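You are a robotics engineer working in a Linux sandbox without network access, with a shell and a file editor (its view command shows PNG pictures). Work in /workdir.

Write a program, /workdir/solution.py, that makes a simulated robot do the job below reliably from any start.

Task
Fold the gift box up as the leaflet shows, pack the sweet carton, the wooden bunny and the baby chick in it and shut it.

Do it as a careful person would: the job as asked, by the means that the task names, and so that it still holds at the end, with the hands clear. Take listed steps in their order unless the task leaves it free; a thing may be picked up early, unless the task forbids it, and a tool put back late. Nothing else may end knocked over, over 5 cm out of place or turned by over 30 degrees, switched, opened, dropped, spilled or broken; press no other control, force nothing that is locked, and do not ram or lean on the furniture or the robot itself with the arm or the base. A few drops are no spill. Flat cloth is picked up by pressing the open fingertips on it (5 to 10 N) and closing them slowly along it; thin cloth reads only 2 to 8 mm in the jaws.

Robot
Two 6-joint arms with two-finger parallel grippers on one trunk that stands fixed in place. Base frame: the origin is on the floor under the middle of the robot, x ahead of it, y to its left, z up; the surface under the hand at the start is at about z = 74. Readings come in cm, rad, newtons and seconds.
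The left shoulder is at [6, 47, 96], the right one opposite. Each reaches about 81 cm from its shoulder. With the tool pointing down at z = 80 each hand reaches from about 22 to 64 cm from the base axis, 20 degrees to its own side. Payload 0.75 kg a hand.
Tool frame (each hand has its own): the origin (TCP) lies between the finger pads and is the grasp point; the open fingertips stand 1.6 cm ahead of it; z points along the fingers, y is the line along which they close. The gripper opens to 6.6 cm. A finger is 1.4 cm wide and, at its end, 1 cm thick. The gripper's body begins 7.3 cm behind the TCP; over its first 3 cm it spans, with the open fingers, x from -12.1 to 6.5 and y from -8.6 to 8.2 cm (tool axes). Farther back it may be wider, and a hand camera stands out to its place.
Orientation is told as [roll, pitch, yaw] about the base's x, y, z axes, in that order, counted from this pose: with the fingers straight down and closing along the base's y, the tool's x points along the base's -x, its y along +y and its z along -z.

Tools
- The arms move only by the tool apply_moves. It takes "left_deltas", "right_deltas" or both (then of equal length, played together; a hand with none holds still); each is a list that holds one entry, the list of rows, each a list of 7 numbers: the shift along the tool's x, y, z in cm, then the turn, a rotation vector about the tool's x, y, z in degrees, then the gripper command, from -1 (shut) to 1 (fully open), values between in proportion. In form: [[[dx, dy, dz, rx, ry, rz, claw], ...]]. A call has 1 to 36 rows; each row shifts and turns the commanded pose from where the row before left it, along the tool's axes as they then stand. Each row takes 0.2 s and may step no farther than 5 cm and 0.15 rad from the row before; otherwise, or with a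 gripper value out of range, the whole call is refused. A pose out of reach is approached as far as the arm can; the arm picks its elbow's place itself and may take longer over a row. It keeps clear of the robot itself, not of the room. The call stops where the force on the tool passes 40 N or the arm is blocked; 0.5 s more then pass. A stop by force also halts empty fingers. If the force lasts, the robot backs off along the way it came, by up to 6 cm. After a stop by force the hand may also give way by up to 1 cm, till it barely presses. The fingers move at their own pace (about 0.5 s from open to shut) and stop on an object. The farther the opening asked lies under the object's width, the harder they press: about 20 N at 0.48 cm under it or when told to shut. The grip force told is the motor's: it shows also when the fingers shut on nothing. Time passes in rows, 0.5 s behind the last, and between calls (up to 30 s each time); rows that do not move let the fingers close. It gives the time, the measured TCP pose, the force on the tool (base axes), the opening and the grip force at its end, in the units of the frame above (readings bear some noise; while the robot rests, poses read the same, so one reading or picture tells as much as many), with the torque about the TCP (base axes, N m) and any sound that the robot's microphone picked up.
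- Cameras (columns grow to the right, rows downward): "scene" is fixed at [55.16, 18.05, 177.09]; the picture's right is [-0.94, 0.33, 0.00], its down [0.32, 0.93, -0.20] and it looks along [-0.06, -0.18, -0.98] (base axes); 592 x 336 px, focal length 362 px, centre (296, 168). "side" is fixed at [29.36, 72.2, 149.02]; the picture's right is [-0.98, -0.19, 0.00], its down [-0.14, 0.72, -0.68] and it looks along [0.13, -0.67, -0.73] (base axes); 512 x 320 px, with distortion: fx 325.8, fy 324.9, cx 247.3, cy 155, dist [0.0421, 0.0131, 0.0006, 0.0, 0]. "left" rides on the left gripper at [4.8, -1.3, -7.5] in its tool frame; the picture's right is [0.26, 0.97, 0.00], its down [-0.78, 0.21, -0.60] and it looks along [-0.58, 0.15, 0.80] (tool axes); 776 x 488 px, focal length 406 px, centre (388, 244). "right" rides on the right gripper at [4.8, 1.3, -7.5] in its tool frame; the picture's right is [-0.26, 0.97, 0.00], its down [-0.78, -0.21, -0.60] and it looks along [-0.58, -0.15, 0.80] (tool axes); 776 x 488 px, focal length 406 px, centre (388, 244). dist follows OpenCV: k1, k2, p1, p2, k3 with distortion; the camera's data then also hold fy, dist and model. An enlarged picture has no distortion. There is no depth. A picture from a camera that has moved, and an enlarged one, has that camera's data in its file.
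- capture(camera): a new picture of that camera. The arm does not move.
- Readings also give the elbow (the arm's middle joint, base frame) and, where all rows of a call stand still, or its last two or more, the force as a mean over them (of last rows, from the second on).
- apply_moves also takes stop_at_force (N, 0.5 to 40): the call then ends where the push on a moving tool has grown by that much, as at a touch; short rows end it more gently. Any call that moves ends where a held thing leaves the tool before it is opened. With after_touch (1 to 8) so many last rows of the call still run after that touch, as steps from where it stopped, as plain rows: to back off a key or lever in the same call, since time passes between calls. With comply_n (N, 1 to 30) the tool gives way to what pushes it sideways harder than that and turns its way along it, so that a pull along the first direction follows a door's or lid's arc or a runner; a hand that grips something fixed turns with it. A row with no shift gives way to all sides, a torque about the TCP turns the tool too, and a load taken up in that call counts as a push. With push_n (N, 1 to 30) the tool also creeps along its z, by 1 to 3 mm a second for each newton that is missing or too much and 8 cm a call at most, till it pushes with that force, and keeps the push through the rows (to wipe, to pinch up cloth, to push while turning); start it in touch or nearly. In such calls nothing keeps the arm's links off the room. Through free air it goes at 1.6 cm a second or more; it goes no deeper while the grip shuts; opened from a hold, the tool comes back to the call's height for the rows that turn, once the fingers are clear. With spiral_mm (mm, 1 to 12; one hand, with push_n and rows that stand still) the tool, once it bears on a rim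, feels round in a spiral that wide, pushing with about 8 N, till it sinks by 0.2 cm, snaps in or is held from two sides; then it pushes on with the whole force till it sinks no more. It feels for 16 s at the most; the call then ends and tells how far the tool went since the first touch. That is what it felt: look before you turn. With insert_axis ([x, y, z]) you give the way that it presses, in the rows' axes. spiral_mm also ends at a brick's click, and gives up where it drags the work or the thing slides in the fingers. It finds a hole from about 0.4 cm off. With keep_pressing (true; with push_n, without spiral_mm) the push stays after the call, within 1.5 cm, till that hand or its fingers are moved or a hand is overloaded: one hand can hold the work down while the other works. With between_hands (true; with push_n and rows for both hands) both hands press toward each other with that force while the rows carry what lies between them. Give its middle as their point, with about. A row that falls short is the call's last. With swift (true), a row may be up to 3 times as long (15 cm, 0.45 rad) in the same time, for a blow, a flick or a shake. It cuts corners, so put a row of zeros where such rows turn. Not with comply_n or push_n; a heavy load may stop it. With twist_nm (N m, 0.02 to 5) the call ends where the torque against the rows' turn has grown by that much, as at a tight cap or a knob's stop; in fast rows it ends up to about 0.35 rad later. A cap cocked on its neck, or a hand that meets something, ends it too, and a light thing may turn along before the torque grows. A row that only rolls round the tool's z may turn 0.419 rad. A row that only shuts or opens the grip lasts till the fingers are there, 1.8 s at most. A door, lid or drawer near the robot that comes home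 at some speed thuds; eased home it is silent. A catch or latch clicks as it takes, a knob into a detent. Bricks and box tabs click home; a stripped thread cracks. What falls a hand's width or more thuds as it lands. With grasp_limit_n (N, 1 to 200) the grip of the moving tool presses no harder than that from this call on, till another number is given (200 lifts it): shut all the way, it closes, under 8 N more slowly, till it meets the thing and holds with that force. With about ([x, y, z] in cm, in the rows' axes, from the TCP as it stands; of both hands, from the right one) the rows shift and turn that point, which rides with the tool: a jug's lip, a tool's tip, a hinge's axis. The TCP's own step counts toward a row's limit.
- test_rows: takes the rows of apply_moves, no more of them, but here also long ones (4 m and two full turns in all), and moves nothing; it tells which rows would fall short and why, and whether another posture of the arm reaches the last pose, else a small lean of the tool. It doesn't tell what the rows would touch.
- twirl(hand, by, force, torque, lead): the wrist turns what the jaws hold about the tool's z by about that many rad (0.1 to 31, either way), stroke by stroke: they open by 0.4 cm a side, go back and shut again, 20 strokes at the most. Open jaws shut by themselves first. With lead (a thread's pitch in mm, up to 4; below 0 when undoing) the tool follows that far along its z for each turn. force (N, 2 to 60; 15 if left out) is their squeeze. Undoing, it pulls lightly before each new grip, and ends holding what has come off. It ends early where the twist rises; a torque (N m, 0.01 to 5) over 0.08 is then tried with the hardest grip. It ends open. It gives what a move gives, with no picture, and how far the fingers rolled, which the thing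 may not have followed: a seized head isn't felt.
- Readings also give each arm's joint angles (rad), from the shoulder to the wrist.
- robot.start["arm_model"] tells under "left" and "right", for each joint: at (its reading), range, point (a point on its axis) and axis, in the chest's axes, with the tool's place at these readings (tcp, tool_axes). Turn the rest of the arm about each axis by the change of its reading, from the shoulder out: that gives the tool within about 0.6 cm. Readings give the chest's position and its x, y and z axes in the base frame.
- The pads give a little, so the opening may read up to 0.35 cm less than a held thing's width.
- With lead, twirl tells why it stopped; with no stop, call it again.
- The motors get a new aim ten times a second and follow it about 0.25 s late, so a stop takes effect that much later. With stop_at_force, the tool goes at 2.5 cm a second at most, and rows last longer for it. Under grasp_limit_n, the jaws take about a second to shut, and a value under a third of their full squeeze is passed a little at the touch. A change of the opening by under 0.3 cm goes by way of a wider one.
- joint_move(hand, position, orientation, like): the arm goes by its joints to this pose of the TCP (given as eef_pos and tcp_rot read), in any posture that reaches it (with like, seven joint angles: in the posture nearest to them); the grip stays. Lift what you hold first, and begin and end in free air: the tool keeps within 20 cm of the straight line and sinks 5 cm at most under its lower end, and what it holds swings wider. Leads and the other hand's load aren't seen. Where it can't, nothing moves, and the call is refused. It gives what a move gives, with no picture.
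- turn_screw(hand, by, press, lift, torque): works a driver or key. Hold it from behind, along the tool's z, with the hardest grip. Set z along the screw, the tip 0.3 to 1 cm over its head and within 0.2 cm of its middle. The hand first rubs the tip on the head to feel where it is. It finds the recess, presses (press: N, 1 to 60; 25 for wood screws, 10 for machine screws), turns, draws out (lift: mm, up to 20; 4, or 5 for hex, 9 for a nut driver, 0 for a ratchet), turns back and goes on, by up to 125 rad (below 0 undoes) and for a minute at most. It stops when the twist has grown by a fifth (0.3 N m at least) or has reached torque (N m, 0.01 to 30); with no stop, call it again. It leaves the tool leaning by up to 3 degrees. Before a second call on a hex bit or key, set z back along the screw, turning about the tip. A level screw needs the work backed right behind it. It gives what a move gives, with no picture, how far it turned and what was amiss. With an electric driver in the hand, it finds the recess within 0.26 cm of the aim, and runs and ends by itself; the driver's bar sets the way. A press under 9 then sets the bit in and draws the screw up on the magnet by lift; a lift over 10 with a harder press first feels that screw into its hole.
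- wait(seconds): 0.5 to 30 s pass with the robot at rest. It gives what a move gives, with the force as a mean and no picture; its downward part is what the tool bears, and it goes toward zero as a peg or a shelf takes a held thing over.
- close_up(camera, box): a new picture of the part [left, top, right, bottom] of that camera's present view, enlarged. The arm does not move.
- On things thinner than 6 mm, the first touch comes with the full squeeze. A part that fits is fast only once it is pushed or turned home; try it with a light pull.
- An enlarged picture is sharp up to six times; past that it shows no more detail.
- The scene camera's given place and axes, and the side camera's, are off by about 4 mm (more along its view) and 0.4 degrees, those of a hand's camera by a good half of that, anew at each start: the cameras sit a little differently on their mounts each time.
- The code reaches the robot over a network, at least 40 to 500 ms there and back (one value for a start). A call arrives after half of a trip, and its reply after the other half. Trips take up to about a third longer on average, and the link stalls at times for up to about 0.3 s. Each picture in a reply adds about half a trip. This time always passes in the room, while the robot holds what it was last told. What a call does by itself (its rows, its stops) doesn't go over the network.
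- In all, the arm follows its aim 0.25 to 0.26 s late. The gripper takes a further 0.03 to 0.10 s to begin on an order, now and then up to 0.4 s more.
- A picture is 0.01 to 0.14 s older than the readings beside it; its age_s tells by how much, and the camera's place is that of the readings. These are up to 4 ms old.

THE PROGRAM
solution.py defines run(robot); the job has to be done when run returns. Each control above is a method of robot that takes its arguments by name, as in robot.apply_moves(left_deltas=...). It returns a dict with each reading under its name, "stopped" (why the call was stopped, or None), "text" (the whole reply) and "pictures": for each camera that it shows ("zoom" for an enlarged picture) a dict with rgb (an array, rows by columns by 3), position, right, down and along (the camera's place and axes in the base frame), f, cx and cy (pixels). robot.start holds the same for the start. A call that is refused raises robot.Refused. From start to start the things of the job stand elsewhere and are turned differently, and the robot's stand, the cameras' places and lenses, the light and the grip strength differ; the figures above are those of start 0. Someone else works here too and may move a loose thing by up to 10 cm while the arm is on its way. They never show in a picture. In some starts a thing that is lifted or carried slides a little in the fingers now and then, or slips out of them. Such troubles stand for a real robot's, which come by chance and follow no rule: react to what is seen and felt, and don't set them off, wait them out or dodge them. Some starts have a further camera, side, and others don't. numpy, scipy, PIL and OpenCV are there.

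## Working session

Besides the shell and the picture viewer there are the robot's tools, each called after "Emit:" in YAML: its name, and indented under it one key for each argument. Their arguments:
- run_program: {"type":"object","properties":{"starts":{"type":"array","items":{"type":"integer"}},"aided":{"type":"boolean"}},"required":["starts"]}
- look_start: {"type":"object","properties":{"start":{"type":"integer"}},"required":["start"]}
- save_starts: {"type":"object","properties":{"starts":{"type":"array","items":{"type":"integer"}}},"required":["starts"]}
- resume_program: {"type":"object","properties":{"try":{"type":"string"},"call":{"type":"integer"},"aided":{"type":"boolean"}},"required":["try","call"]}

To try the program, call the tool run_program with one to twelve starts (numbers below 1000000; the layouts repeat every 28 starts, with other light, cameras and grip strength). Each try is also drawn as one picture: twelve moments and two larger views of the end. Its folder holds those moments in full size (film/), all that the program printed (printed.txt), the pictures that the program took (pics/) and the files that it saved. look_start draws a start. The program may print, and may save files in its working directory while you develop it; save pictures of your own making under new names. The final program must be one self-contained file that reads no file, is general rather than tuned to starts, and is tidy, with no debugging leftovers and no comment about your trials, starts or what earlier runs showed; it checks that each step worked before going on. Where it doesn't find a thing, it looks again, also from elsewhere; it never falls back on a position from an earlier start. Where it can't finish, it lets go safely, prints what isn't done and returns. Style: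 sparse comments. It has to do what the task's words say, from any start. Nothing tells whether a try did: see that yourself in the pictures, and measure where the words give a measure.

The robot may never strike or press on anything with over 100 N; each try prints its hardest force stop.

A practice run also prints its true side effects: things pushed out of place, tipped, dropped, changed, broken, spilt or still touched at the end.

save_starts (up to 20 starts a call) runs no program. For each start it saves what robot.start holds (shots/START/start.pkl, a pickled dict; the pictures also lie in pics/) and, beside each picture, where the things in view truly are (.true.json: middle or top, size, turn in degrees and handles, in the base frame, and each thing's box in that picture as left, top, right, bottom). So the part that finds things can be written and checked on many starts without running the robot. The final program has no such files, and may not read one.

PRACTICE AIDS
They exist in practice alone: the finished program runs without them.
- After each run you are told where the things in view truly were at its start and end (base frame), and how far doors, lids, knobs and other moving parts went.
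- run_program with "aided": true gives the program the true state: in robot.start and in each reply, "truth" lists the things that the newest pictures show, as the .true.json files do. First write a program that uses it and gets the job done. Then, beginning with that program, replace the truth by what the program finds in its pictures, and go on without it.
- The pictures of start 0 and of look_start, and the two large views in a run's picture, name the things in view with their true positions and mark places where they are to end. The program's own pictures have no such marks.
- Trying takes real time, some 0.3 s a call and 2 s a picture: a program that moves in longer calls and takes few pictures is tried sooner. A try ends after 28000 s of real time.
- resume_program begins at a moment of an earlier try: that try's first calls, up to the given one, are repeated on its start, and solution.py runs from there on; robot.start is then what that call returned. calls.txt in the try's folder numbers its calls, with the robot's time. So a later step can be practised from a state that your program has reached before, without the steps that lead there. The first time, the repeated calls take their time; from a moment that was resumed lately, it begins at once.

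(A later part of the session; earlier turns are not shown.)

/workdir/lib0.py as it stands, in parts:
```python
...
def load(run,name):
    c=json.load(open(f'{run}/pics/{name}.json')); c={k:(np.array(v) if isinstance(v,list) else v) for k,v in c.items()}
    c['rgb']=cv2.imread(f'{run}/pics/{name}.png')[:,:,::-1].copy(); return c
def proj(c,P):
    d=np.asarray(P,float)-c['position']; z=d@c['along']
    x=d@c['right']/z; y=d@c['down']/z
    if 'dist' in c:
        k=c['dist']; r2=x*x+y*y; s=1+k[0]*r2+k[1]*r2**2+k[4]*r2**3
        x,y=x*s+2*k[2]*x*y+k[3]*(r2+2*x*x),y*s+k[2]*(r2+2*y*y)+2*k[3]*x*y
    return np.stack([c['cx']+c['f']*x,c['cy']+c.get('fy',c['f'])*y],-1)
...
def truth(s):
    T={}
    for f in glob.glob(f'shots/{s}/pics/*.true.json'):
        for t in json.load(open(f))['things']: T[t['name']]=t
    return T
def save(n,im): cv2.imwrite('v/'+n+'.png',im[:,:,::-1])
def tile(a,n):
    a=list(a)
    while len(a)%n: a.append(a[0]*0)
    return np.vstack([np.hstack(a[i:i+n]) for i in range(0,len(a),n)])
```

View /workdir/v/a.png

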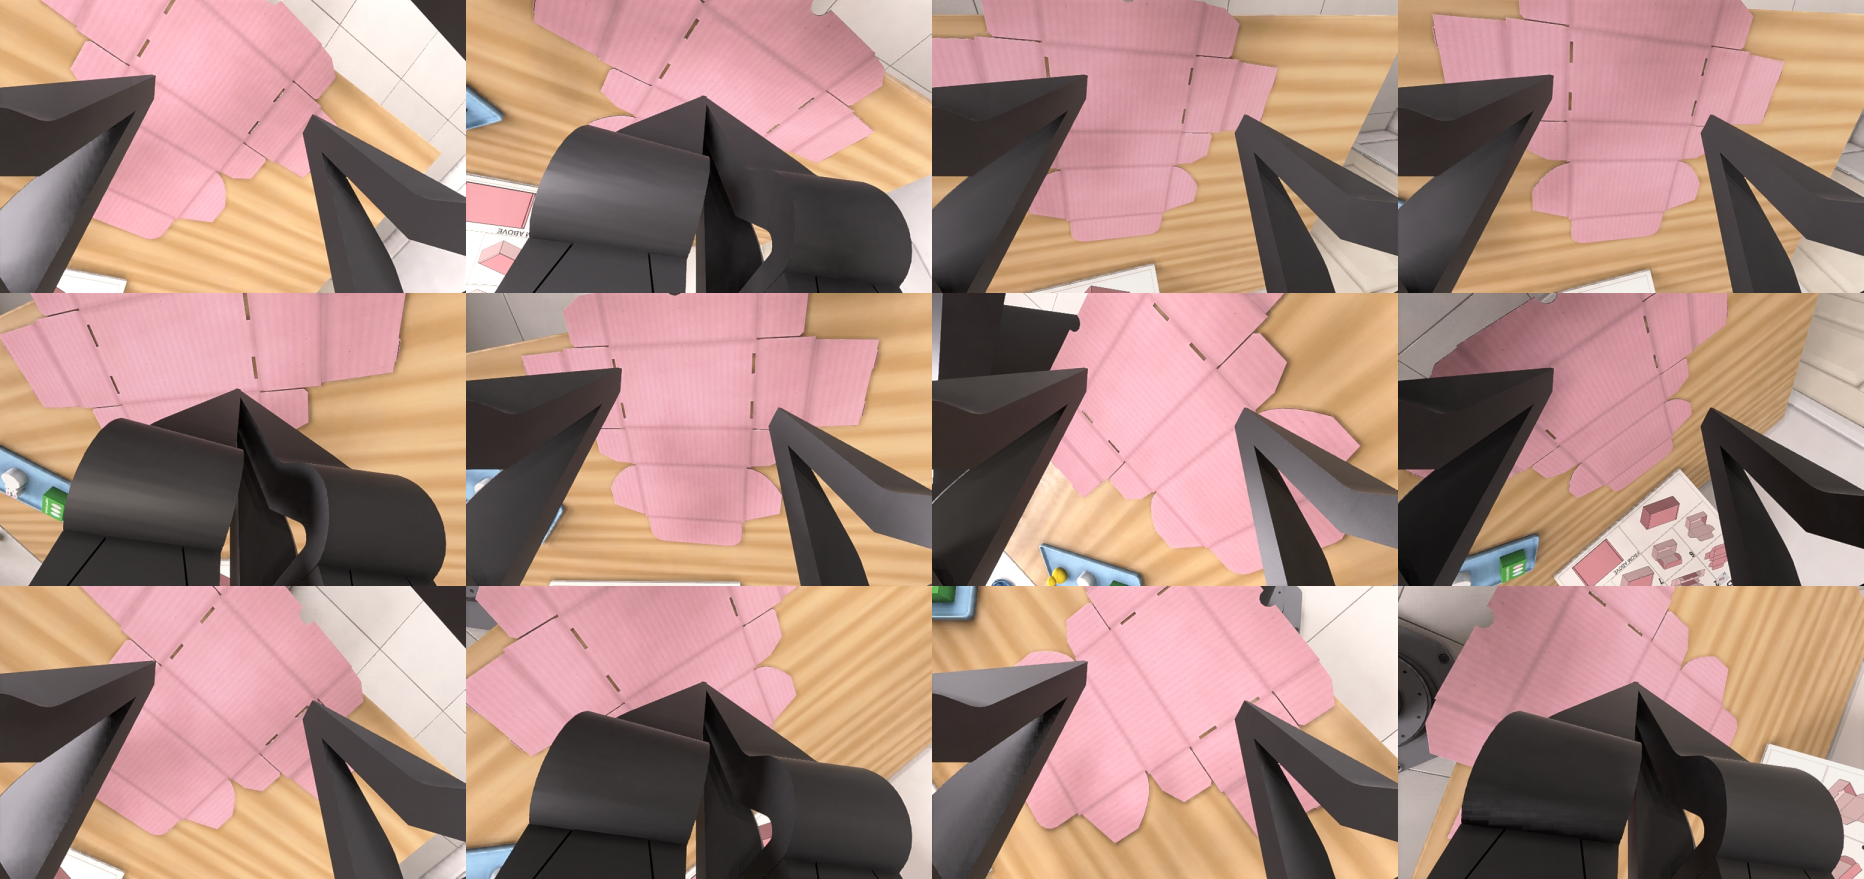

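View /workdir/v/b.png

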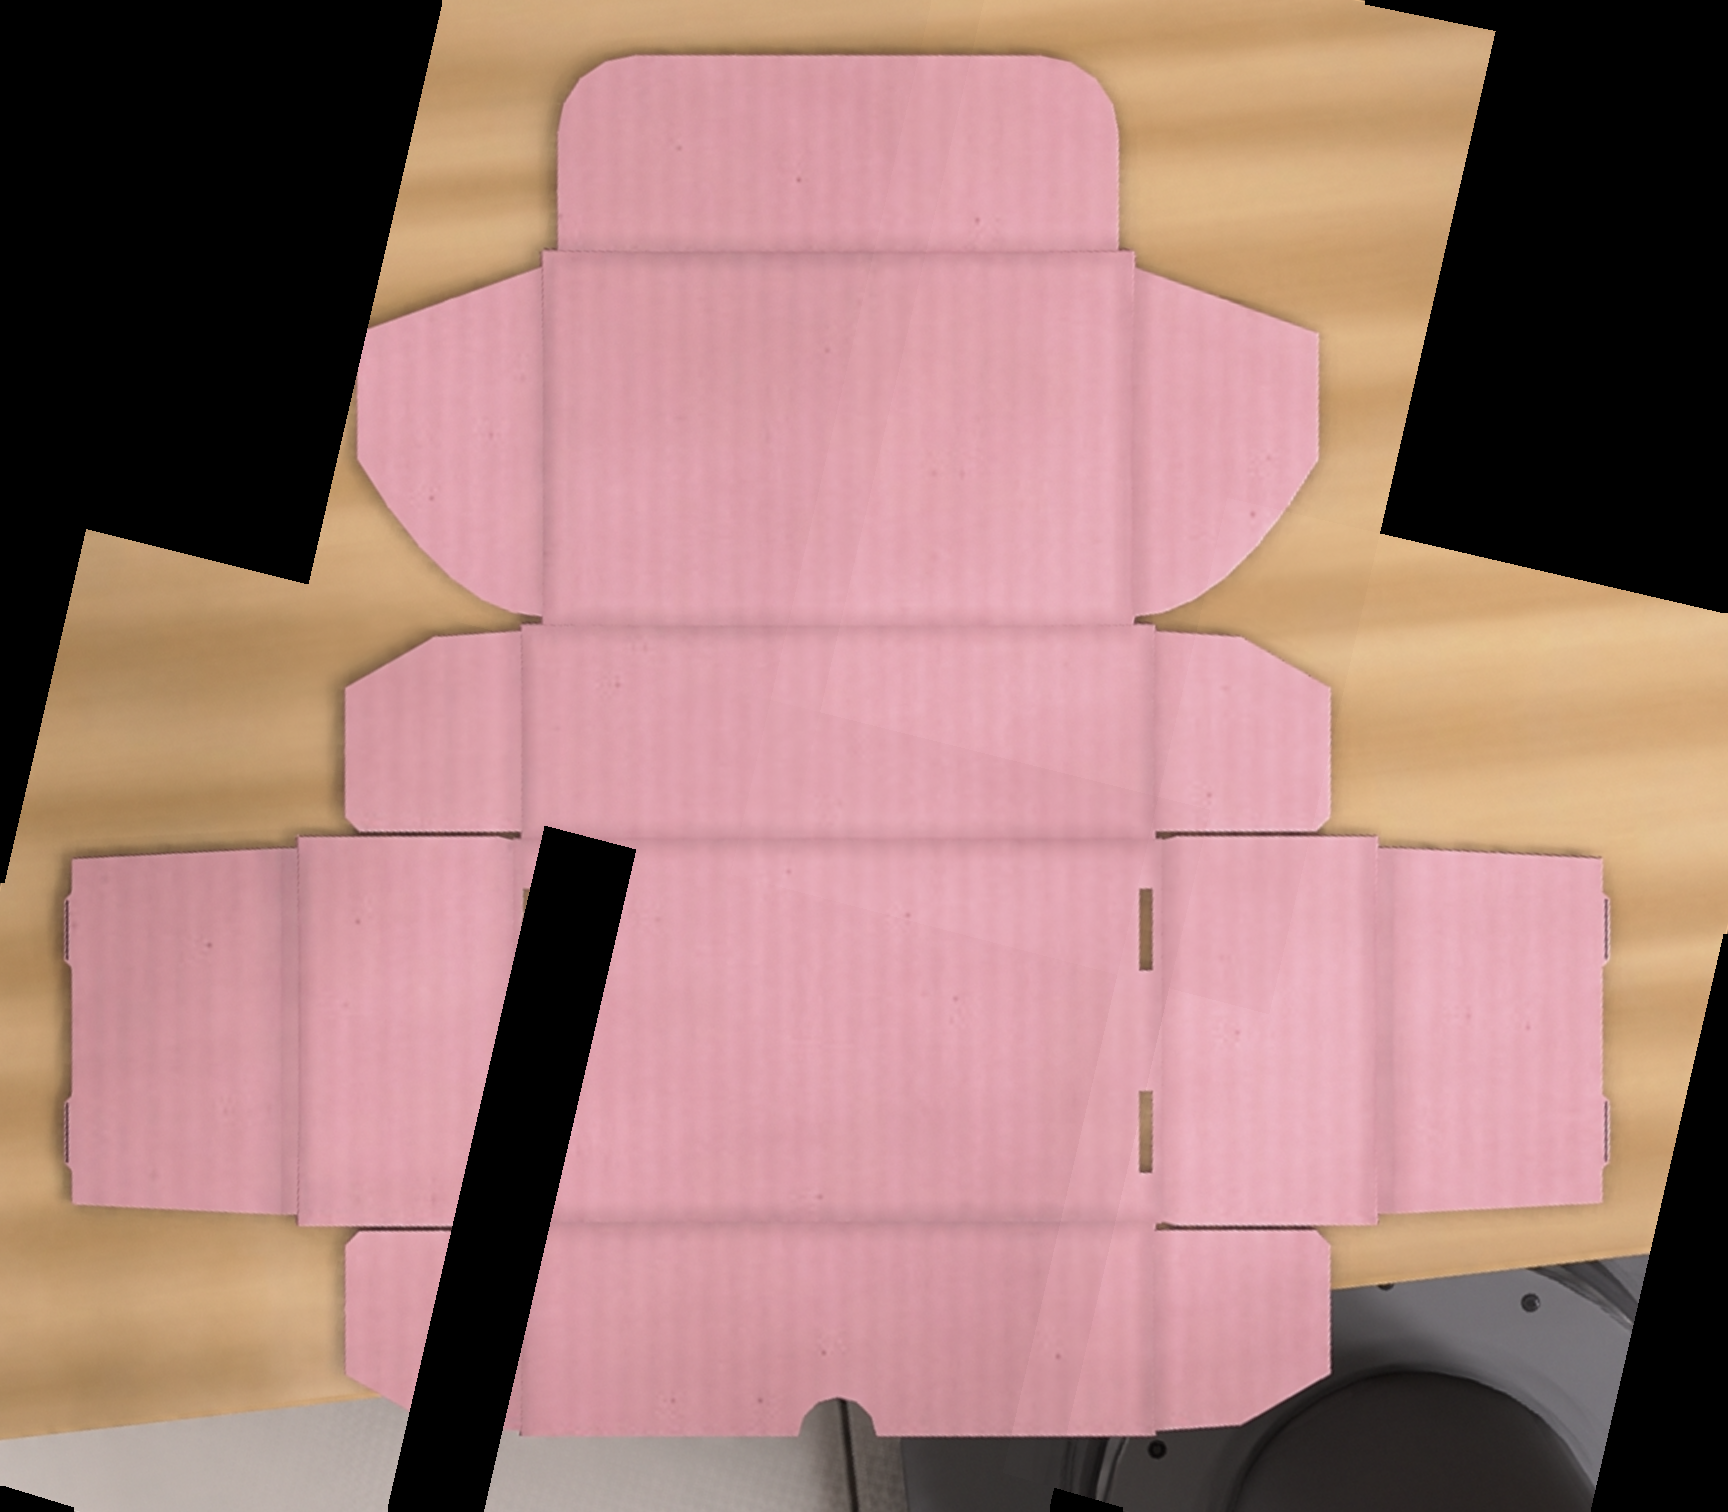

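```bash
cd /workdir
cat > geo.py <<'EOF'
import numpy as np, cv2
from scipy.spatial.transform import Rotation as Rot
from scipy.ndimage import map_coordinates
from scipy.optimize import least_squares
R0=np.diag([-1.,1,-1])
def rot_of(rpy): return Rot.from_euler('xyz',rpy).as_matrix()@R0
def rv(v): return cv2.Rodrigues(np.asarray(v,float))[0]
def logm(R): return Rot.from_matrix(R).as_rotvec()
HALF=[(27.26,0),(27.26,5.62),(27.1,6.48),(26.62,7.18),(25.92,7.66),(25.06,7.84),(21.8,7.84),(21.8,8.28),(21.34,8.28),(19.49,13.44),(15.94,13.44),(14.63,12.55),(13.51,11.65),(12.62,10.76),(12.03,9.87),(11.7,9.),(11.58,8.28),(11.36,8.28),(11.36,8.86),(11.17,8.86),(11.,11.32),(9.57,13.78),(5.97,13.78),(5.58,13.42),(5.44,13.42),(5.44,15.08),(5.1,15.08),(4.85,21.38),(3.9,21.38),(3.7,21.58),(1.95,21.58),(1.75,21.38),
(-1.75,21.38),(-1.95,21.58),(-3.7,21.58),(-3.9,21.38),(-4.85,21.38),(-5.1,15.08),(-5.44,15.08),(-5.44,13.42),(-5.58,13.42),(-5.97,13.78),(-9.57,13.78),(-11.,11.32),(-11.17,8.86),(-11.33,8.86),(-11.33,1.1),(-10.55,.8),(-10.24,0)]
OUT=np.array(HALF+[(x,-y) for x,y in HALF[-2:0:-1]],float)
def samples(poly,step=.5,minlen=1.2):
    P,T=[],[]
    for a,b in zip(poly,np.roll(poly,-1,0)):
        L=np.linalg.norm(b-a)
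        if L<minlen: continue
        n=max(1,int((L-.4)/step))
        for t in (.2+(np.arange(n)+.5)/n*(L-.4))/L: P.append(a+(b-a)*t);T.append((b-a)/L)
    return np.array(P),np.array(T)
def chroma(rgb,s=.7):
    f=cv2.GaussianBlur(rgb.astype(np.float32),(0,0),s)
    l=np.log(f+6)
    return np.dstack([l[...,0]-l[...,1],l[...,2]-l[...,1]]),f
class Arm:
    def __init__(s,m,chest=(0,0,96.)):
        k=[0,1,3,4,5,6]
        s.at=np.array(m['at'])[k];s.pt=np.array(m['point'])[k]+chest
        s.ax=np.array(m['axis'])[k];s.ax/=np.linalg.norm(s.ax,axis=1)[:,None]
        s.tcp=np.array(m['tcp'])+chest;s.R=Rot.from_matrix(np.array(m['tool_axes']).T).as_matrix();s.lim=np.array(m['range'])[k]
    def fk(s,q,full=False):
        R=np.eye(3);t=np.zeros(3);P=[];A=[]
        for i in range(6):
            P.append(R@s.pt[i]+t);A.append(R@s.ax[i])
            Ri=rv(s.ax[i]*(q[i]-s.at[i]));t=t+R@(s.pt[i]-Ri@s.pt[i]);R=R@Ri
        return (R@s.tcp+t,R@s.R,np.array(P),np.array(A)) if full else (R@s.tcp+t,R@s.R)
    def ik(s,p,R,q):
        q=np.array(q,float)
        for _ in range(30):
            p0,R0_,P,A=s.fk(q,True)
            e=np.r_[p-p0,20*logm(R@R0_.T)]
            if np.abs(e).max()<1e-3:break
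            J=np.vstack([np.cross(A,p0-P).T,20*A.T])
            d=J.T@np.linalg.solve(J@J.T+.05*np.eye(6),e)
            q=q+d*min(1,.4/np.abs(d).max())
        return q,np.abs(e).max()
EOF
cat > cal1.py <<'EOF'
from lib0 import *
from geo import *
import sys
P2,T2=samples(OUT); N2=np.c_[T2[:,1],-T2[:,0]]
for sx in(1,-1):
  for sy in (1,-1):
    for v,n in((8.41,1),(8.8,-1)):
      pass
def fitcam(c,o,yaw):
    B=rv([0,0,yaw]); W=lambda p:np.c_[p,np.full(len(p),74.2)]@B.T+[o[0],o[1],0]
    P=W(P2);Pn=W(P2+.05*N2)
    ch,f=chroma(c['rgb'])
    pink=(ch[...,0]>.2)&(ch[...,1]>-.08)&(f[...,0]>70); wood=(ch[...,1]<-.2)&(f[...,0]>70)
    sc=pink.astype(np.float32)-wood
    def cam(x):
        R=rv(x[3:]); return dict(c,position=c['position']+x[:3],**{k:R@c[k] for k in('right','down','along')})
    def samp(im,uv): return map_coordinates(im,[uv[...,1]-.5,uv[...,0]-.5],order=1,cval=0)
    Pi,Po=W(P2-.8*N2),W(P2+.8*N2); b=cv2.GaussianBlur(sc,(0,0),4); best=(-1e9,)
    for r in np.radians(np.arange(-8,9,2)):
        x=np.r_[0,0,0,c['along']*r]; ui,uo=proj(cam(x),Pi),proj(cam(x),Po)
        D=np.stack(np.meshgrid(np.arange(-56,57,4),np.arange(-56,57,4)),-1).reshape(-1,1,2)
        s=(samp(b,ui+D)-samp(b,uo+D)).sum(1);i=s.argmax()
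        if s[i]>best[0]:best=(s[i],r,D[i,0])
    x=np.r_[0,0,0,c['along']*best[1]+c['right']*best[2][1]/c['f']-c['down']*best[2][0]/c['f']]
    g=f[...,2]-.9*f[...,1]
    for rng in(16,12,8,5,3,3):
        u=proj(cam(x),P);un=proj(cam(x),Pn)-u;ut=proj(cam(x),W(P2+.05*T2))-u
        n=np.c_[ut[:,1],-ut[:,0]];n/=np.linalg.norm(n,axis=1)[:,None];n*=np.sign((n*un).sum(1))[:,None]
        t=np.arange(-rng-3,rng+3.01,.5);L=u[:,None]+n[:,None]*t[None,:,None]
        s=samp(sc,L);v=samp(g,L)
        k=(s[:,:-12]>.9)&(s[:,12:]<-.9);d=np.where(k,v[:,4:-8]-v[:,8:-4],0)
        j=d.argmax(1);ok=d.max(1)>0;w=np.where(np.abs(np.arange(d.shape[1])-j[:,None])<=2,np.maximum(d,0)**2,0)
        m=u+n*((w@t[6:-6])/(w.sum(1)+1e-9))[:,None]
        fn=lambda x:np.r_[((proj(cam(x),P[ok])-m[ok])*n[ok]).sum(1),x[:3]*.2]
        r=least_squares(fn,x,loss='cauchy',f_scale=max(.5,rng/6));x=r.x
    return cam(x),x,ok.sum(),np.median(np.abs(r.fun)),np.sqrt(np.diag(np.linalg.inv(r.jac.T@r.jac)))*.5
if __name__=='__main__':
    S,L=pickle.load(open('runs/005_start0/log.pkl','rb'))
    out=[]
    for h,r,c in L:
        if h!='left':continue
        c2,x,n,e,sd=fitcam(c,[36.9,21],np.radians(-6.2))
        p=np.array(r[h+'_eef_pos']);dp=c2['position']+rv(x[3:])@(p-c['position'])-p
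        print(x[:3].round(2),np.degrees(x[3:]).round(2),'tcp',dp.round(2),n,round(e,2),sd[:3].round(2))
        out.append((r,c,c2,x,sd))
    pickle.dump((S,out),open('cal1.pkl','wb'))
EOF
time python3 cal1.py
```

```text
[ 0.01 -0.25 -0.18] [ 1.05 -0.62  0.19] tcp [ 0.09 -0.09 -0.1 ] 101 0.04 [0.03 0.1  0.04]
[ 0.04 -0.41 -0.2 ] [ 0.64 -0.91  0.03] tcp [ 0.13 -0.34 -0.07] 77 0.08 [0.07 0.08 0.04]
[ 0.07 -0.43 -0.15] [ 1.2  -0.94  0.21] tcp [ 0.19 -0.25 -0.04] 125 0.05 [0.03 0.06 0.03]
[ 0.02 -0.39 -0.21] [ 1.23 -0.96  0.28] tcp [ 0.14 -0.2  -0.1 ] 148 0.07 [0.03 0.05 0.02]
[-0.02 -0.2  -0.03] [ 1.37 -0.25 -0.01] tcp [ 0.01 -0.02 -0.09] 72 0.07 [0.07 0.05 0.04]
[-0.01 -0.29 -0.1 ] [ 1.35 -0.48  0.  ] tcp [ 0.06 -0.09 -0.12] 142 0.05 [0.03 0.04 0.02]
[-0.11 -0.25  0.13] [ 1.65 -0.58  0.11] tcp [-0.02 -0.03 -0.02] 92 0.04 [0.05 0.05 0.06]
[ 0.04 -0.47 -0.14] [ 0.57 -1.25 -0.04] tcp [ 0.16 -0.42  0.01] 124 0.03 [0.03 0.1  0.03]
[ 0.03 -0.33 -0.18] [ 1.19 -0.47  0.11] tcp [ 0.1  -0.15 -0.13] 95 0.03 [0.03 0.11 0.04]
[-0.02 -0.43 -0.12] [ 1.18 -1.18  0.33] tcp [ 0.14 -0.24 -0.02] 69 0.04 [0.06 0.08 0.03]
[-0.05 -0.37 -0.12] [ 1.31  0.2  -0.31] tcp [-0.1  -0.17 -0.16] 95 0.05 [0.04 0.05 0.03]
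[ 0.01 -0.23 -0.  ] [ 0.72 -1.43 -0.02] tcp [ 0.21 -0.14  0.11] 57 0.04 [0.06 0.2  0.09]
[-0.07 -0.3  -0.13] [ 1.08 -0.04 -0.37] tcp [-0.07 -0.17 -0.16] 119 0.03 [0.02 0.07 0.02]
[ 0.   -0.24  0.06] [ 0.98 -0.88  0.13] tcp [ 0.12 -0.12  0.02] 94 0.03 [0.05 0.1  0.07]
[0.3  0.21 0.11] [0.68 0.22 0.07] tcp [0.28 0.3  0.04] 44 0.05 [0.41 0.33 0.08]
real	0m7.868s
user	0m5.823s
sys	0m2.140s
```

```bash
cd /workdir; cat > cal2.py <<'EOF'
from lib0 import *
from geo import *
S,D=pickle.load(open('cal1.pkl','rb'))
A=Arm(S['arm_model']['left'])
def camR(c): return np.array([c['right'],c['down'],c['along']]).T
def grav(q):
    p,R,P,Ax=A.fk(q,True)
    ms=[(1,(P[1]+P[2])/2,.8),(2,(P[2]+P[3])/2,.35),(3,(P[3]+P[4])/2,.4),(4,(P[4]+P[5])/2,.15),(5,p-R[:,2]*10,.5)]
    return np.array([sum(np.cross(c-P[j],[0,0,-9.81*m])@Ax[j] for k,c,m in ms if k>=j)/100 for j in range(6)])
rows=[]
for r,c,c2,x,sd in D[:-1]:
    q=np.array(r['left_joint angles'])[[0,1,3,4,5,6]]
    p,R=A.fk(q);p0=np.array(r['left_eef_pos']);Rr=rot_of(r['left_tcp_rot'])
    _,_,P,Ax=A.fk(q,True)
    print((p-p0).round(2),np.degrees(logm(R@Rr.T)).round(2),grav(q).round(2),(Rr.T@(c['position']-p0)).round(2), 'dq',np.degrees(np.linalg.solve(np.vstack([np.cross(Ax,c['position']-P).T,Ax.T]),x-np.r_[0,0,0,0,0,0])).round(2))
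    rows.append((q,P,Ax,Rr,c['position'],x,sd,grav(q)))
def res(t,ng):
    o=[]
    for q,P,Ax,R,cp,x,sd,g in rows:
        dq=t[:6]+ng*t[15:21]*g
        dp=np.cross(Ax,cp-P).T@dq+R@t[6:9]+np.r_[t[12:14],0]+np.cross([0,0,t[14]],cp-[36.9,21,0]);dr=Ax.T@dq+R@t[9:12]+[0,0,t[14]]
        o.append(np.r_[(dp-x[:3])/.05,(dr-x[3:])/.002])
    return np.r_[np.ravel(o),t[:6]/.03,t[6:9]/.2,t[9:12]/.004,t[12:14]/.05,t[14]/.003,t[15:21]/.02]
for ng in(0,1):
    r=least_squares(res,np.zeros(21),args=(ng,));t=r.x
    print('off',np.degrees(t[:6]).round(2),'cam',t[6:9].round(2),np.degrees(t[9:12]).round(2),t[12:15].round(3),'g',np.degrees(t[15:]).round(2))
    e=r.fun[:6*len(rows)].reshape(-1,6);print((e[:,:3]*.05).std(0),np.degrees(e[:,3:]*.002).std(0))
print(A.fk(np.zeros(6),True))
EOF
python3 cal2.py
```

```text
[-0.04  0.01 -0.04] [ 0.  0. -0.] [ 0.    6.17  3.07 -0.09 -0.14  0.  ] [ 4.82 -1.21 -7.46] dq [ 0.48  0.36 -0.48 -1.01  0.13  0.87]
[-0.04  0.02  0.02] [ 0.05 -0.02 -0.01] [ 0.    5.5   2.97  0.13 -0.02 -0.  ] [ 4.88 -1.13 -7.5 ] dq [ 0.54  0.86 -0.96 -1.13  0.52  0.92]
[ 0.04  0.01 -0.03] [ 0.07  0.04 -0.05] [ 0.    4.97  2.99  0.03 -0.13  0.  ] [ 4.93 -1.2  -7.48] dq [ 0.73  0.81 -0.93 -1.25  0.48  1.29]
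[-0.   -0.02  0.04] [-0.14 -0.04 -0.08] [ 0.    6.41  3.04  0.   -0.16  0.  ] [ 4.89 -1.22 -7.45] dq [ 0.59  0.82 -1.07 -1.22  0.6   1.09]
[ 0.02  0.05 -0.01] [0.   0.04 0.06] [ 0.    4.57  2.84 -0.11 -0.04  0.  ] [ 4.94 -1.28 -7.48] dq [ 0.77  0.13 -0.22 -1.48 -0.05  1.48]
[ 0.   -0.04  0.02] [ 0.01 -0.04 -0.06] [ 0.    4.4   2.98 -0.12 -0.08  0.  ] [ 4.93 -1.25 -7.53] dq [ 0.84  0.32 -0.37 -1.33 -0.01  1.33]
[ 0.04 -0.03  0.01] [-0.02 -0.08  0.01] [ 0.    6.91  2.89 -0.11 -0.26  0.  ] [ 4.87 -1.29 -7.44] dq [ 0.61 -0.13  0.02 -1.27 -0.17  1.12]
[0.02 0.04 0.01] [ 0.03 -0.    0.12] [ 0.    4.44  2.66  0.23 -0.19 -0.  ] [ 4.92 -1.27 -7.5 ] dq [ 0.59  1.03 -0.93 -1.11  0.62  0.99]
[-0.01  0.01  0.02] [ 0.01 -0.    0.06] [ 0.    5.71  3.1  -0.16 -0.07  0.  ] [ 4.89 -1.16 -7.48] dq [ 0.61  0.5  -0.71 -1.15  0.22  1.07]
[ 0.02  0.05 -0.01] [ 0.13 -0.03 -0.05] [ 0.    6.39  3.04  0.14 -0.15  0.  ] [ 4.96 -1.28 -7.46] dq [ 0.64  0.83 -1.01 -1.35  0.65  1.12]
[-0.02  0.   -0.01] [ 0.02  0.02 -0.08] [ 0.    5.54  2.78 -0.32 -0.19  0.  ] [ 4.9  -1.12 -7.5 ] dq [ 0.73  0.1  -0.34 -1.13 -0.11  1.15]
[-0.01  0.01  0.01] [-0.    0.02  0.09] [ 0.    6.17  2.86  0.23 -0.23  0.  ] [ 4.89 -1.4  -7.49] dq [ 0.41  0.43 -0.48 -1.3   0.32  0.81]
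[-0.01 -0.02  0.05] [ 0.06 -0.05 -0.06] [ 0.    3.74  2.85 -0.26 -0.03  0.  ] [ 4.88 -1.16 -7.55] dq [ 0.83  0.27 -0.45 -1.43 -0.19  1.37]
[0.04 0.02 0.06] [-0.08 -0.1   0.05] [ 0.    4.25  3.09  0.07  0.15 -0.  ] [ 4.86 -1.41 -7.53] dq [ 0.81  0.22 -0.14 -1.99 -0.06  1.88]
off [ 0.46  0.22 -0.3  -1.22  0.05  0.59] cam [ 0.02 -0.1   0.04] [-0.24  0.17  0.02] [ 0.029 -0.087  0.007] g [0. 0. 0. 0. 0. 0.]
[0.03554553 0.05701165 0.05637786] [0.10677539 0.06168179 0.05599628]
off [ 0.46  0.38 -0.16 -1.22  0.04  0.58] cam [ 0.02 -0.1   0.03] [-0.24  0.16  0.02] [ 0.017 -0.078  0.007] g [ 0.   -0.02 -0.06 -0.17 -0.11 -0.  ]
[0.03564516 0.0575939  0.05342831] [0.09467593 0.07707169 0.05348175]
(array([ 11.9436109 ,  46.99692722, 175.97493272]), array([[ 9.99999334e-01,  8.03351902e-04, -8.28501111e-04],
       [-8.03377908e-04,  9.99999677e-01, -3.10558483e-05],
       [ 8.28475894e-04,  3.17214271e-05,  9.99999656e-01]]), array([[  6.        ,  47.        ,  91.2       ],
       [  6.        ,  47.        ,  96.        ],
       [ 11.95609001,  47.00070536, 126.00265974],
       [ 11.96179636,  47.00091533, 146.00159889],
       [ 11.95465468,  47.00101062, 156.00072131],
       [ 11.95231255,  47.00259429, 166.48301552]]), array([[ 0.00000000e+00,  0.00000000e+00, -1.00000000e+00],
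       [ 5.98641728e-06,  1.00000000e+00,  0.00000000e+00],
       [ 5.98641728e-06,  1.00000000e+00, -5.20084834e-18],
       [ 1.71765036e-05,  5.32405332e-05, -9.99999998e-01],
       [ 1.05119304e-04,  9.99999993e-01,  5.20523256e-05],
       [ 1.10932816e-05,  4.94311578e-05, -9.99999999e-01]]))
```

```bash
cd /workdir
cat > m_core.py <<'EOF'
import cv2
import numpy as np
from scipy.ndimage import map_coordinates
from scipy.optimize import least_squares
from scipy.spatial.transform import Rotation

TABLE = 74.0
HANDS = ("left", "right")
TIP = 1.6  # fingertips ahead of the TCP
X, Y, Z = np.eye(3)
DOWN = np.diag([-1.0, 1.0, -1.0])
JOINTS = [0, 1, 3, 4, 5, 6]


class Failed(Exception):
    pass


def unit(v):
    v = np.asarray(v, float)
    return v / np.linalg.norm(v, axis=-1, keepdims=True)


def rot(v):
    return cv2.Rodrigues(np.asarray(v, float))[0]


def turn(axis, degrees):
    return rot(np.asarray(axis, float) * np.radians(degrees))


def rotvec(R):
    return Rotation.from_matrix(R).as_rotvec()


def from_rpy(rpy):
    return Rotation.from_euler("xyz", rpy).as_matrix() @ DOWN


def tool_axes(along, closing):
    z = unit(along)
    y = unit(np.asarray(closing, float) - z * (z @ closing))
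    return np.column_stack([np.cross(y, z), y, z])


class Arm:
    """Kinematics of one arm. True poses are those of the fingertips, with the joints' offsets added."""

    def __init__(self, name, start):
        m = start["arm_model"][name]
        chest = np.array([0.0, 0.0, round(start["chest position"][2], 1)])
        self.name = name
        self.at = np.array(m["at"])[JOINTS]
        self.points = np.array(m["point"])[JOINTS] + chest
        self.axes = unit(np.array(m["axis"])[JOINTS])
        self.limits = np.array(m["range"])[JOINTS]
        self.R = Rotation.from_matrix(np.array(m["tool_axes"]).T).as_matrix()
        self.tip = np.array(m["tcp"]) + chest + TIP * self.R[:, 2]
        self.offset = np.zeros(6)
        self.grip = 1.0
        self.read(start)
        self.reset()
        cam = start["pictures"][name]
        self.mount_p = np.array([4.85, -1.3 if name == "left" else 1.3, -7.5 - TIP])
        self.mount_R = Rotation.from_matrix(self.raw[1].T @ np.column_stack([cam["right"], cam["down"], cam["along"]])).as_matrix()

    def read(self, r):
        n = self.name
        R = from_rpy(r[n + "_tcp_rot"])
        self.raw = (np.array(r[n + "_eef_pos"]) + TIP * R[:, 2], R)
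        self.q = self.ik(*self.raw, np.array(r[n + "_joint angles"])[JOINTS])[0]
        self.gap = r[n + "_finger_gap"]
        self.force = np.array(r[n + "_force"])

    def reset(self):
        self.sent = self.raw
        self.q_sent = self.q.copy()
        self.q_goal = self.q.copy()

    def chain(self, q):
        R, t, P, A = np.eye(3), np.zeros(3), np.empty((6, 3)), np.empty((6, 3))
        for i in range(6):
            P[i], A[i] = R @ self.points[i] + t, R @ self.axes[i]
            R = R @ rot(self.axes[i] * (q[i] - self.at[i]))
            t = P[i] - R @ self.points[i]
        return R @ self.tip + t, R @ self.R, P, A

    def fk(self, q):
        return self.chain(q)[:2]

    def ik(self, p, R, q):
        q = np.array(q, float)
        for _ in range(25):
            p0, R0, P, A = self.chain(q)
            e = np.r_[p - p0, 20 * cv2.Rodrigues(R @ R0.T)[0].ravel()]
            if np.abs(e).max() < 2e-3:
                break
            J = np.vstack([np.cross(A, p0 - P).T, 20 * A.T])
            d = J.T @ np.linalg.solve(J @ J.T + 0.05 * np.eye(6), e)
            q = np.clip(q + d * min(1.0, 0.4 / np.abs(d).max()), *self.limits.T)
        return q, np.abs(e).max()

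    @property
    def pose(self):
        return self.fk(self.q + self.offset)

    @property
    def goal(self):
        return self.fk(self.q_goal + self.offset)

    def camera(self, q=None):
        p, R = self.fk((self.q if q is None else q) + self.offset)
        return p + R @ self.mount_p, R @ self.mount_R
EOF
cat > m_motion.py <<'EOF'
from m_core import *

# ---------------------------------------------------------------- motion
LAG = np.array([0.0, 0.0, 0.0, 0.0, 0.0, 0.0])


class Motion:
    def __init__(self, robot):
        self.robot = robot
        self.arms = {h: Arm(h, robot.start) for h in HANDS}
        self.reply = robot.start

    def call(self, name, **args):
        r = self.reply = getattr(self.robot, name)(**args)
        if "left_eef_pos" in r:
            for arm in self.arms.values():
                arm.read(r)
        return r

    def steps(self, arm, way, speed):
        """Cuts waypoints (tip, axes[, grip]) into one true pose for each row."""
        (p0, R0), g0 = arm.goal, arm.grip
        out = []
        for w in way:
            p1, R1, g1 = np.asarray(w[0], float), w[1], w[2] if len(w) > 2 else g0
            v = rotvec(R1 @ R0.T)
            n = max(1, int(np.ceil(max(np.linalg.norm(p1 - p0) / (0.2 * speed), np.linalg.norm(v) / 0.12) - 1e-3)))
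            out += [(p0 + (p1 - p0) * t, rot(v * t) @ R0, g0 + (g1 - g0) * t) for t in np.arange(1, n + 1) / n]
            p0, R0, g0 = p1, R1, g1
        return out

    def rows(self, arm, steps):
        rows, states = [], []
        q, (p0, R0), lead = arm.q_goal, arm.sent, arm.q_sent - arm.q_goal
        for p, R, g in steps:
            q1, miss = arm.ik(p, R, q + arm.offset)
            if miss > 0.1:
                raise Failed(f"the {arm.name} hand can't reach {np.round(p, 1)}")
            q1 = q1 - arm.offset
            lead = np.clip(lead + 3 * (q1 - q), -LAG, LAG)
            p1, R1 = arm.fk(q1 + lead)
            shift = R0.T @ (p1 - TIP * R1[:, 2] - p0 + TIP * R0[:, 2])
            rows.append([*map(float, shift), *map(float, np.degrees(rotvec(R0.T @ R1))), float(np.clip(g, -1, 1))])
            q, p0, R0 = q1, p1, R1
            states.append((q, q + lead, (p1, R1), g))
        return rows, states

    def move(self, speed=20, **args):
        """Plays the waypoints given under left and right. Gives why it stopped, or None."""
        plans = {h: self.steps(self.arms[h], args.pop(h), speed) for h in HANDS if h in args}
        n = max(map(len, plans.values()))
        plans = {h: self.rows(self.arms[h], s + s[-1:] * (n - len(s))) for h, s in plans.items()}
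        for i in range(0, n, 36):
            r = self.call("apply_moves", **{h + "_deltas": [rows[i:i + 36]] for h, (rows, _) in plans.items()}, **args)
            for h, (_, states) in plans.items():
                arm = self.arms[h]
                arm.q_goal, arm.q_sent, arm.sent, arm.grip = states[min(i + 36, n) - 1]
                if r["stopped"]:
                    arm.reset()
            if r["stopped"]:
                return r["stopped"]
        return None
EOF
cat > dev.py <<'EOF'
import pickle, numpy as np, time
np.set_printoptions(precision=2,suppress=True,linewidth=200)
class Spy:
    def __init__(s,robot,n=0):
        s.r=robot;s.start=robot.start;s.Refused=robot.Refused;s.n=n;s.log=[];s.truth={}
        s.take(robot.start)
    def take(s,r):
        for t in r.get('truth') or []: s.truth[t['name']]=t
    def __getattr__(s,k):
        if k.startswith('__'): raise AttributeError(k)
        def f(**a):
            s.n+=1
            r=getattr(s.r,k)(**a); s.take(r)
            s.log.append((s.n,k,a,{x:y for x,y in r.items() if x not in('pictures',)}))
            return r
        return f
EOF
cat > solution.py <<'EOF'
import sys; sys.path.insert(0,'/workdir')
from m_motion import *
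from dev import *
def run(robot):
    robot=Spy(robot);M=Motion(robot);L,R=M.arms['left'],M.arms['right']
    # right looks at left gripper
    M.move(left=[([35,5,105],DOWN)],right=[([35,-25,105],DOWN)])
    RR=tool_axes([0,.8,-.6],[-1,0,0])
    M.move(right=[([35,-17,103],RR)])
    M.move(right=[([35,-17,105],tool_axes([0,.85,-.5],[-1,0,0]))])
    out=[]
    for yaw,g in((0,1),(0,-1),(-45,-1),(-90,-1),(-90,1),(-90,0)):
        M.move(left=[([35,8,103],turn(Z,yaw)@DOWN,g)])
        c=robot.capture(camera='right')['pictures']['right']
        c2=robot.capture(camera='left')['pictures']['left']
        out.append((L.pose,L.gap,c,c2))
        d=L.pose[0]+[0,0,4]-c['position'];u=388+406*(d@c['right'])/(d@c['along']);v=244+406*(d@c['down'])/(d@c['along'])
        c=robot.close_up(camera='right',box=[int(u-140),int(v-88),int(u+140),int(v+88)])['pictures']['zoom']
        out[-1]+=(c,)
    J=[]
    rng=np.random.default_rng(1)
    M.move(right=[([35,-25,105],DOWN)])
    p=np.array([33,12,90.])
    for i in range(40):
        s=[3,3,.5,.5][i%4]
        q0=L.q_goal.copy()
        p=np.array([33,12,90.])+(p-[33,12,90.])*.8+rng.normal(0,s,3)*[1,1,.5]
        M.move(left=[(p,turn(X,-20+rng.normal(0,s*2))@turn(Y,rng.normal(0,s*2))@turn(Z,-30+rng.normal(0,s*2))@DOWN)],speed=8)
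        J.append((L.q_goal-q0,L.q-L.q_goal,L.pose[0]-L.goal[0],L.force))
    pickle.dump((out,J),open('log.pkl','wb'))
EOF
```

```text
(no output)
```

Emit:
run_program:
  starts: [5]

```text
start 5: the program ran to its end; ended at 65 s after 68 calls; force stops 0; side effects: none; picture: runs/006_start5/film.png
truly, at the start (base frame, cm): gift box middle [34.9, 8.1, 74.1], turned -87.0 degrees; sweet carton middle [54.2, -16.2, 75.5], turned -12.0 degrees; gift box inside top [35.3, 8.1, 74.2], turned -87.0 degrees; wooden bunny middle [52.9, -24.3, 75.3], turned -102.0 degrees; baby chick middle [50.8, -32.0, 76.1], turned -12.0 degrees; gift box right inner wall middle [35.8, -10.4, 74.1], turned to 0.0 degrees (shut 90.0, open 0.0); gift box right wall top middle [35.6, -7.2, 74.1], turned to 0.0 degrees (shut 90.0, open 0.0); gift box right outer wall middle [35.5, -4.0, 74.1], turned to -0.0 degrees (shut 90.0, open 0.0); gift tray middle [52.5, -24.0, 74.5], turned -12.0 degrees; gift box right back ear middle [43.6, -2.7, 74.1], turned to 0.0 degrees (shut 90.0, open 0.0); gift box right front ear middle [27.2, -3.5, 74.1], turned to -0.0 degrees (shut 90.0, open 0.0); gift box front wall middle [26.6, 7.7, 74.1], turned to 0.0 degrees (shut 90.0, open 0.0); gift box right lid wing middle [52.1, -1.6, 74.1], turned to 0.0 degrees (shut 90.0, open 0.0); gift box left front ear middle [26.2, 18.9, 74.1], turned to -0.0 degrees (shut 90.0, open 0.0); gift box left outer wall middle [34.3, 20.2, 74.1], turned to -0.0 degrees (shut 90.0, open 0.0); gift box back wall middle [43.2, 8.5, 74.1], turned to -0.0 degrees (shut 90.0, open 0.0)
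truly, at the end (base frame, cm): gift box middle [34.9, 8.1, 74.1], turned -87.0 degrees; sweet carton middle [54.2, -16.2, 75.5], turned -12.0 degrees; gift box inside top [35.3, 8.1, 74.2], turned -87.0 degrees; wooden bunny middle [52.9, -24.3, 75.3], turned -102.0 degrees; baby chick middle [50.8, -32.0, 76.1], turned -12.0 degrees; gift box front wall middle [26.6, 7.7, 74.1], turned to 0.0 degrees (shut 90.0, open 0.0); gift box left outer wall middle [34.3, 20.2, 74.1], turned to -0.0 degrees (shut 90.0, open 0.0); gift box left front ear middle [26.2, 18.9, 74.1], turned to -0.0 degrees (shut 90.0, open 0.0); gift box back wall middle [43.2, 8.5, 74.1], turned to -0.0 degrees (shut 90.0, open 0.0); gift box right front ear middle [27.2, -3.5, 74.1], turned to -0.0 degrees (shut 90.0, open 0.0); gift box right outer wall middle [35.5, -4.0, 74.1], turned to -0.0 degrees (shut 90.0, open 0.0); gift box left wall top middle [34.2, 23.4, 74.1], turned to 0.0 degrees (shut 90.0, open 0.0); gift box left back ear middle [42.5, 19.7, 74.1], turned to 0.0 degrees (shut 90.0, open 0.0); gift box right back ear middle [43.6, -2.7, 74.1], turned to 0.0 degrees (shut 90.0, open 0.0); gift box right wall top middle [35.6, -7.2, 74.1], turned to 0.0 degrees (shut 90.0, open 0.0); gift box left inner wall middle [34.0, 26.6, 74.1], turned to 0.0 degrees (shut 90.0, open 0.0)
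truly, parts that move: gift box right inner wall turns from 90 (shut) to 0 (open) degrees: 0 at the start, 0 to 0 on the way, 0 at the end; gift box right wall top turns from 90 (shut) to 0 (open) degrees: 0 at the start, 0 to 0 on the way, 0 at the end; gift box right outer wall turns from 90 (shut) to 0 (open) degrees: -0 at the start, -0 to -0 on the way, -0 at the end; gift box right back ear turns from 90 (shut) to 0 (open) degrees: 0 at the start, 0 to 0 on the way, 0 at the end; gift box right front ear turns from 90 (shut) to 0 (open) degrees: -0 at the start, -0 to -0 on the way, -0 at the end; gift box front wall turns from 90 (shut) to 0 (open) degrees: 0 at the start, 0 to 0 on the way, 0 at the end; gift box right lid wing turns from 90 (shut) to 0 (open) degrees: 0 at the start, 0 to 0 on the way, 0 at the end; gift box left front ear turns from 90 (shut) to 0 (open) degrees: -0 at the start, -0 to -0 on the way, -0 at the end
```

```bash
cd /workdir; python3 -c "
from lib0 import *
np.set_printoptions(precision=2,suppress=True,linewidth=200)
O,J=pickle.load(open('runs/006_start5/log.pkl','rb'))
save('a',tile([cv2.resize(o[4]['rgb'],None,fx=.8,fy=.8,interpolation=cv2.INTER_AREA) for o in O],3))
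save('b',tile([cv2.resize(o[2]['rgb'],None,fx=.8,fy=.8,interpolation=cv2.INTER_AREA) for o in O],3))
for o in O: print(o[1])
for d,e,p,f in J[:24]: print((d*1000).round(),(e*1000).round(1),p,f)
"
```

```text
6.6
0.0
0.0
0.0
6.6
3.29
[-289. -283.  954.  573. -811.  457.] [  2.6  14.9  -6.5   6.2   6.  -15.5] [-0.13 -0.2  -0.38] [ 2.7 -1.9 -1.7]
[ 108.  -78.   35. -273.  -13.  303.] [ -7.8  10.7  -4.1  21.5   0.  -21.9] [ 0.11 -0.14 -0.21] [ 2.8 -1.6 -0.6]
[ 13.  10.   4.  21. -30. -66.] [-8.3  0.9 -4.   9.5  3.2 -1.6] [0.22 0.04 0.12] [ 2.1 -1.4 -0.4]
[  3.  18. -15.  32.   7.   3.] [-5.5 -6.7  6.5 -0.4  3.3 -5.8] [-0.01  0.31  0.06] [-2.4  2.7 -0.1]
[ 263.  -12.   42.  -27. -131.  261.] [-3.2  7.8 -1.4  1.3 -3.  -7.8] [ 0.16  0.   -0.26] [ 1.3 -2.5 -0.7]
[ -80.  340. -549. -181.  446.  124.] [ 2.9 -7.2  9.4  5.5 -3.2 -4.5] [-0.3   0.    0.09] [-1.8  3.5  0.4]
[ -29. -149.  273.  108. -334. -192.] [ 4.4 16.  -7.6 -0.1  3.4  4.6] [-0.14 -0.18 -0.54] [ 1.9 -3.9 -0.6]
[-23.  -6.   8.  28.  19. -37.] [ 3.2 12.6 -1.9  1.7 -7.   1. ] [-0.05 -0.19 -0.5 ] [ 3.5 -3.  -1.4]
[-153.  -42.   74.  193.   34. -319.] [ 3.6 12.2 -4.8  0.2 -1.9  1.4] [-0.03 -0.18 -0.4 ] [ 2.7 -2.2 -0.9]
[ 113.   31. -116. -306.  -70.  340.] [ -6.  -12.8  18.2  20.3  -3.8 -18. ] [-0.27  0.29  0.08] [-2.2  2.4 -0.4]
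[ -61.   20.  -12.  153.   96. -129.] [  2.6 -10.1  14.2   2.3  -6.   -3.6] [-0.3   0.11  0.05] [-3.8  2.7 -0.1]
[-8. -8. 29. -4. 11. -8.] [ 4.4 -2.2 -0.7 10.3 -7.5 -3.4] [-0.11 -0.38  0.21] [ 0.2 -1.2 -0.3]
[  60. -116.  140. -141.  -24.  -15.] [-6.7  9.6 -1.1 12.  -3.6 -0.8] [ 0.14 -0.01 -0.34] [ 2.  -2.7  0.2]
[  63.  -63.   78.  -88. -168.  155.] [ -6.5  10.6  -3.7  10.5   2.6 -10.5] [ 0.13  0.05 -0.35] [ 2.5 -2.  -0.8]
[-107.   67.  -81.  225.  149. -116.] [  4.7 -12.1  13.   -4.7  -3.9   3.6] [-0.31  0.16  0.11] [-2.2  2.  -1.6]
[-18.  12.  -6.  18.   6. -78.] [  1.3 -11.5  14.9   9.1  -3.3  -0.6] [-0.38  0.12  0.09] [-4.   3.4  0.4]
[  56.   -1.   80. -110. -134.  238.] [-1.7 -9.6 -4.6  6.6  3.2 -7. ] [ 0.1  -0.16  0.58] [ 1.  -0.6  1.5]
[ -18.  -91.   48.  -30.   31. -239.] [  2.1   9.4  -3.1  13.5  -1.  -10.1] [-0.15 -0.27 -0.25] [ 1.6 -3.4 -0.5]
[-62.  59. -64. 130.  66.  30.] [  5.  -10.3  12.7   2.1  -7.4 -12.7] [-0.32  0.01  0.08] [-2.   2.7 -0.3]
[ 15.   3.   4. -19. -20.  21.] [ -3.5 -11.7   9.4   8.8  -0.4  -6.9] [-0.14  0.16  0.25] [-1.1  1.5  0.6]
[ -60.  420. -530.  106.  393. -186.] [  3.8 -10.1  16.4   6.7  -4.8   0.4] [-0.44 -0.01  0.09] [-3.   2.3  0.8]
[  92. -328.  579.   -3. -583.  154.] [ -5.9  14.7 -13.   10.5  13.8 -16.7] [ 0.12 -0.06 -0.28] [ 1.9 -2.3 -1.4]
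[ -1.  -5. -37. -43.  86. -31.] [-4.6 11.2 10.9 15.2 -3.8 -5.1] [-0.24  0.27 -0.74] [-0.6  0.2 -2.1]
[ 19.  15. -50. -60.  55.  84.] [ -5.6  -3.9   9.2  11.   -1.3 -10.6] [-0.08  0.22 -0.06] [-1.5  1.3 -0.6]
```

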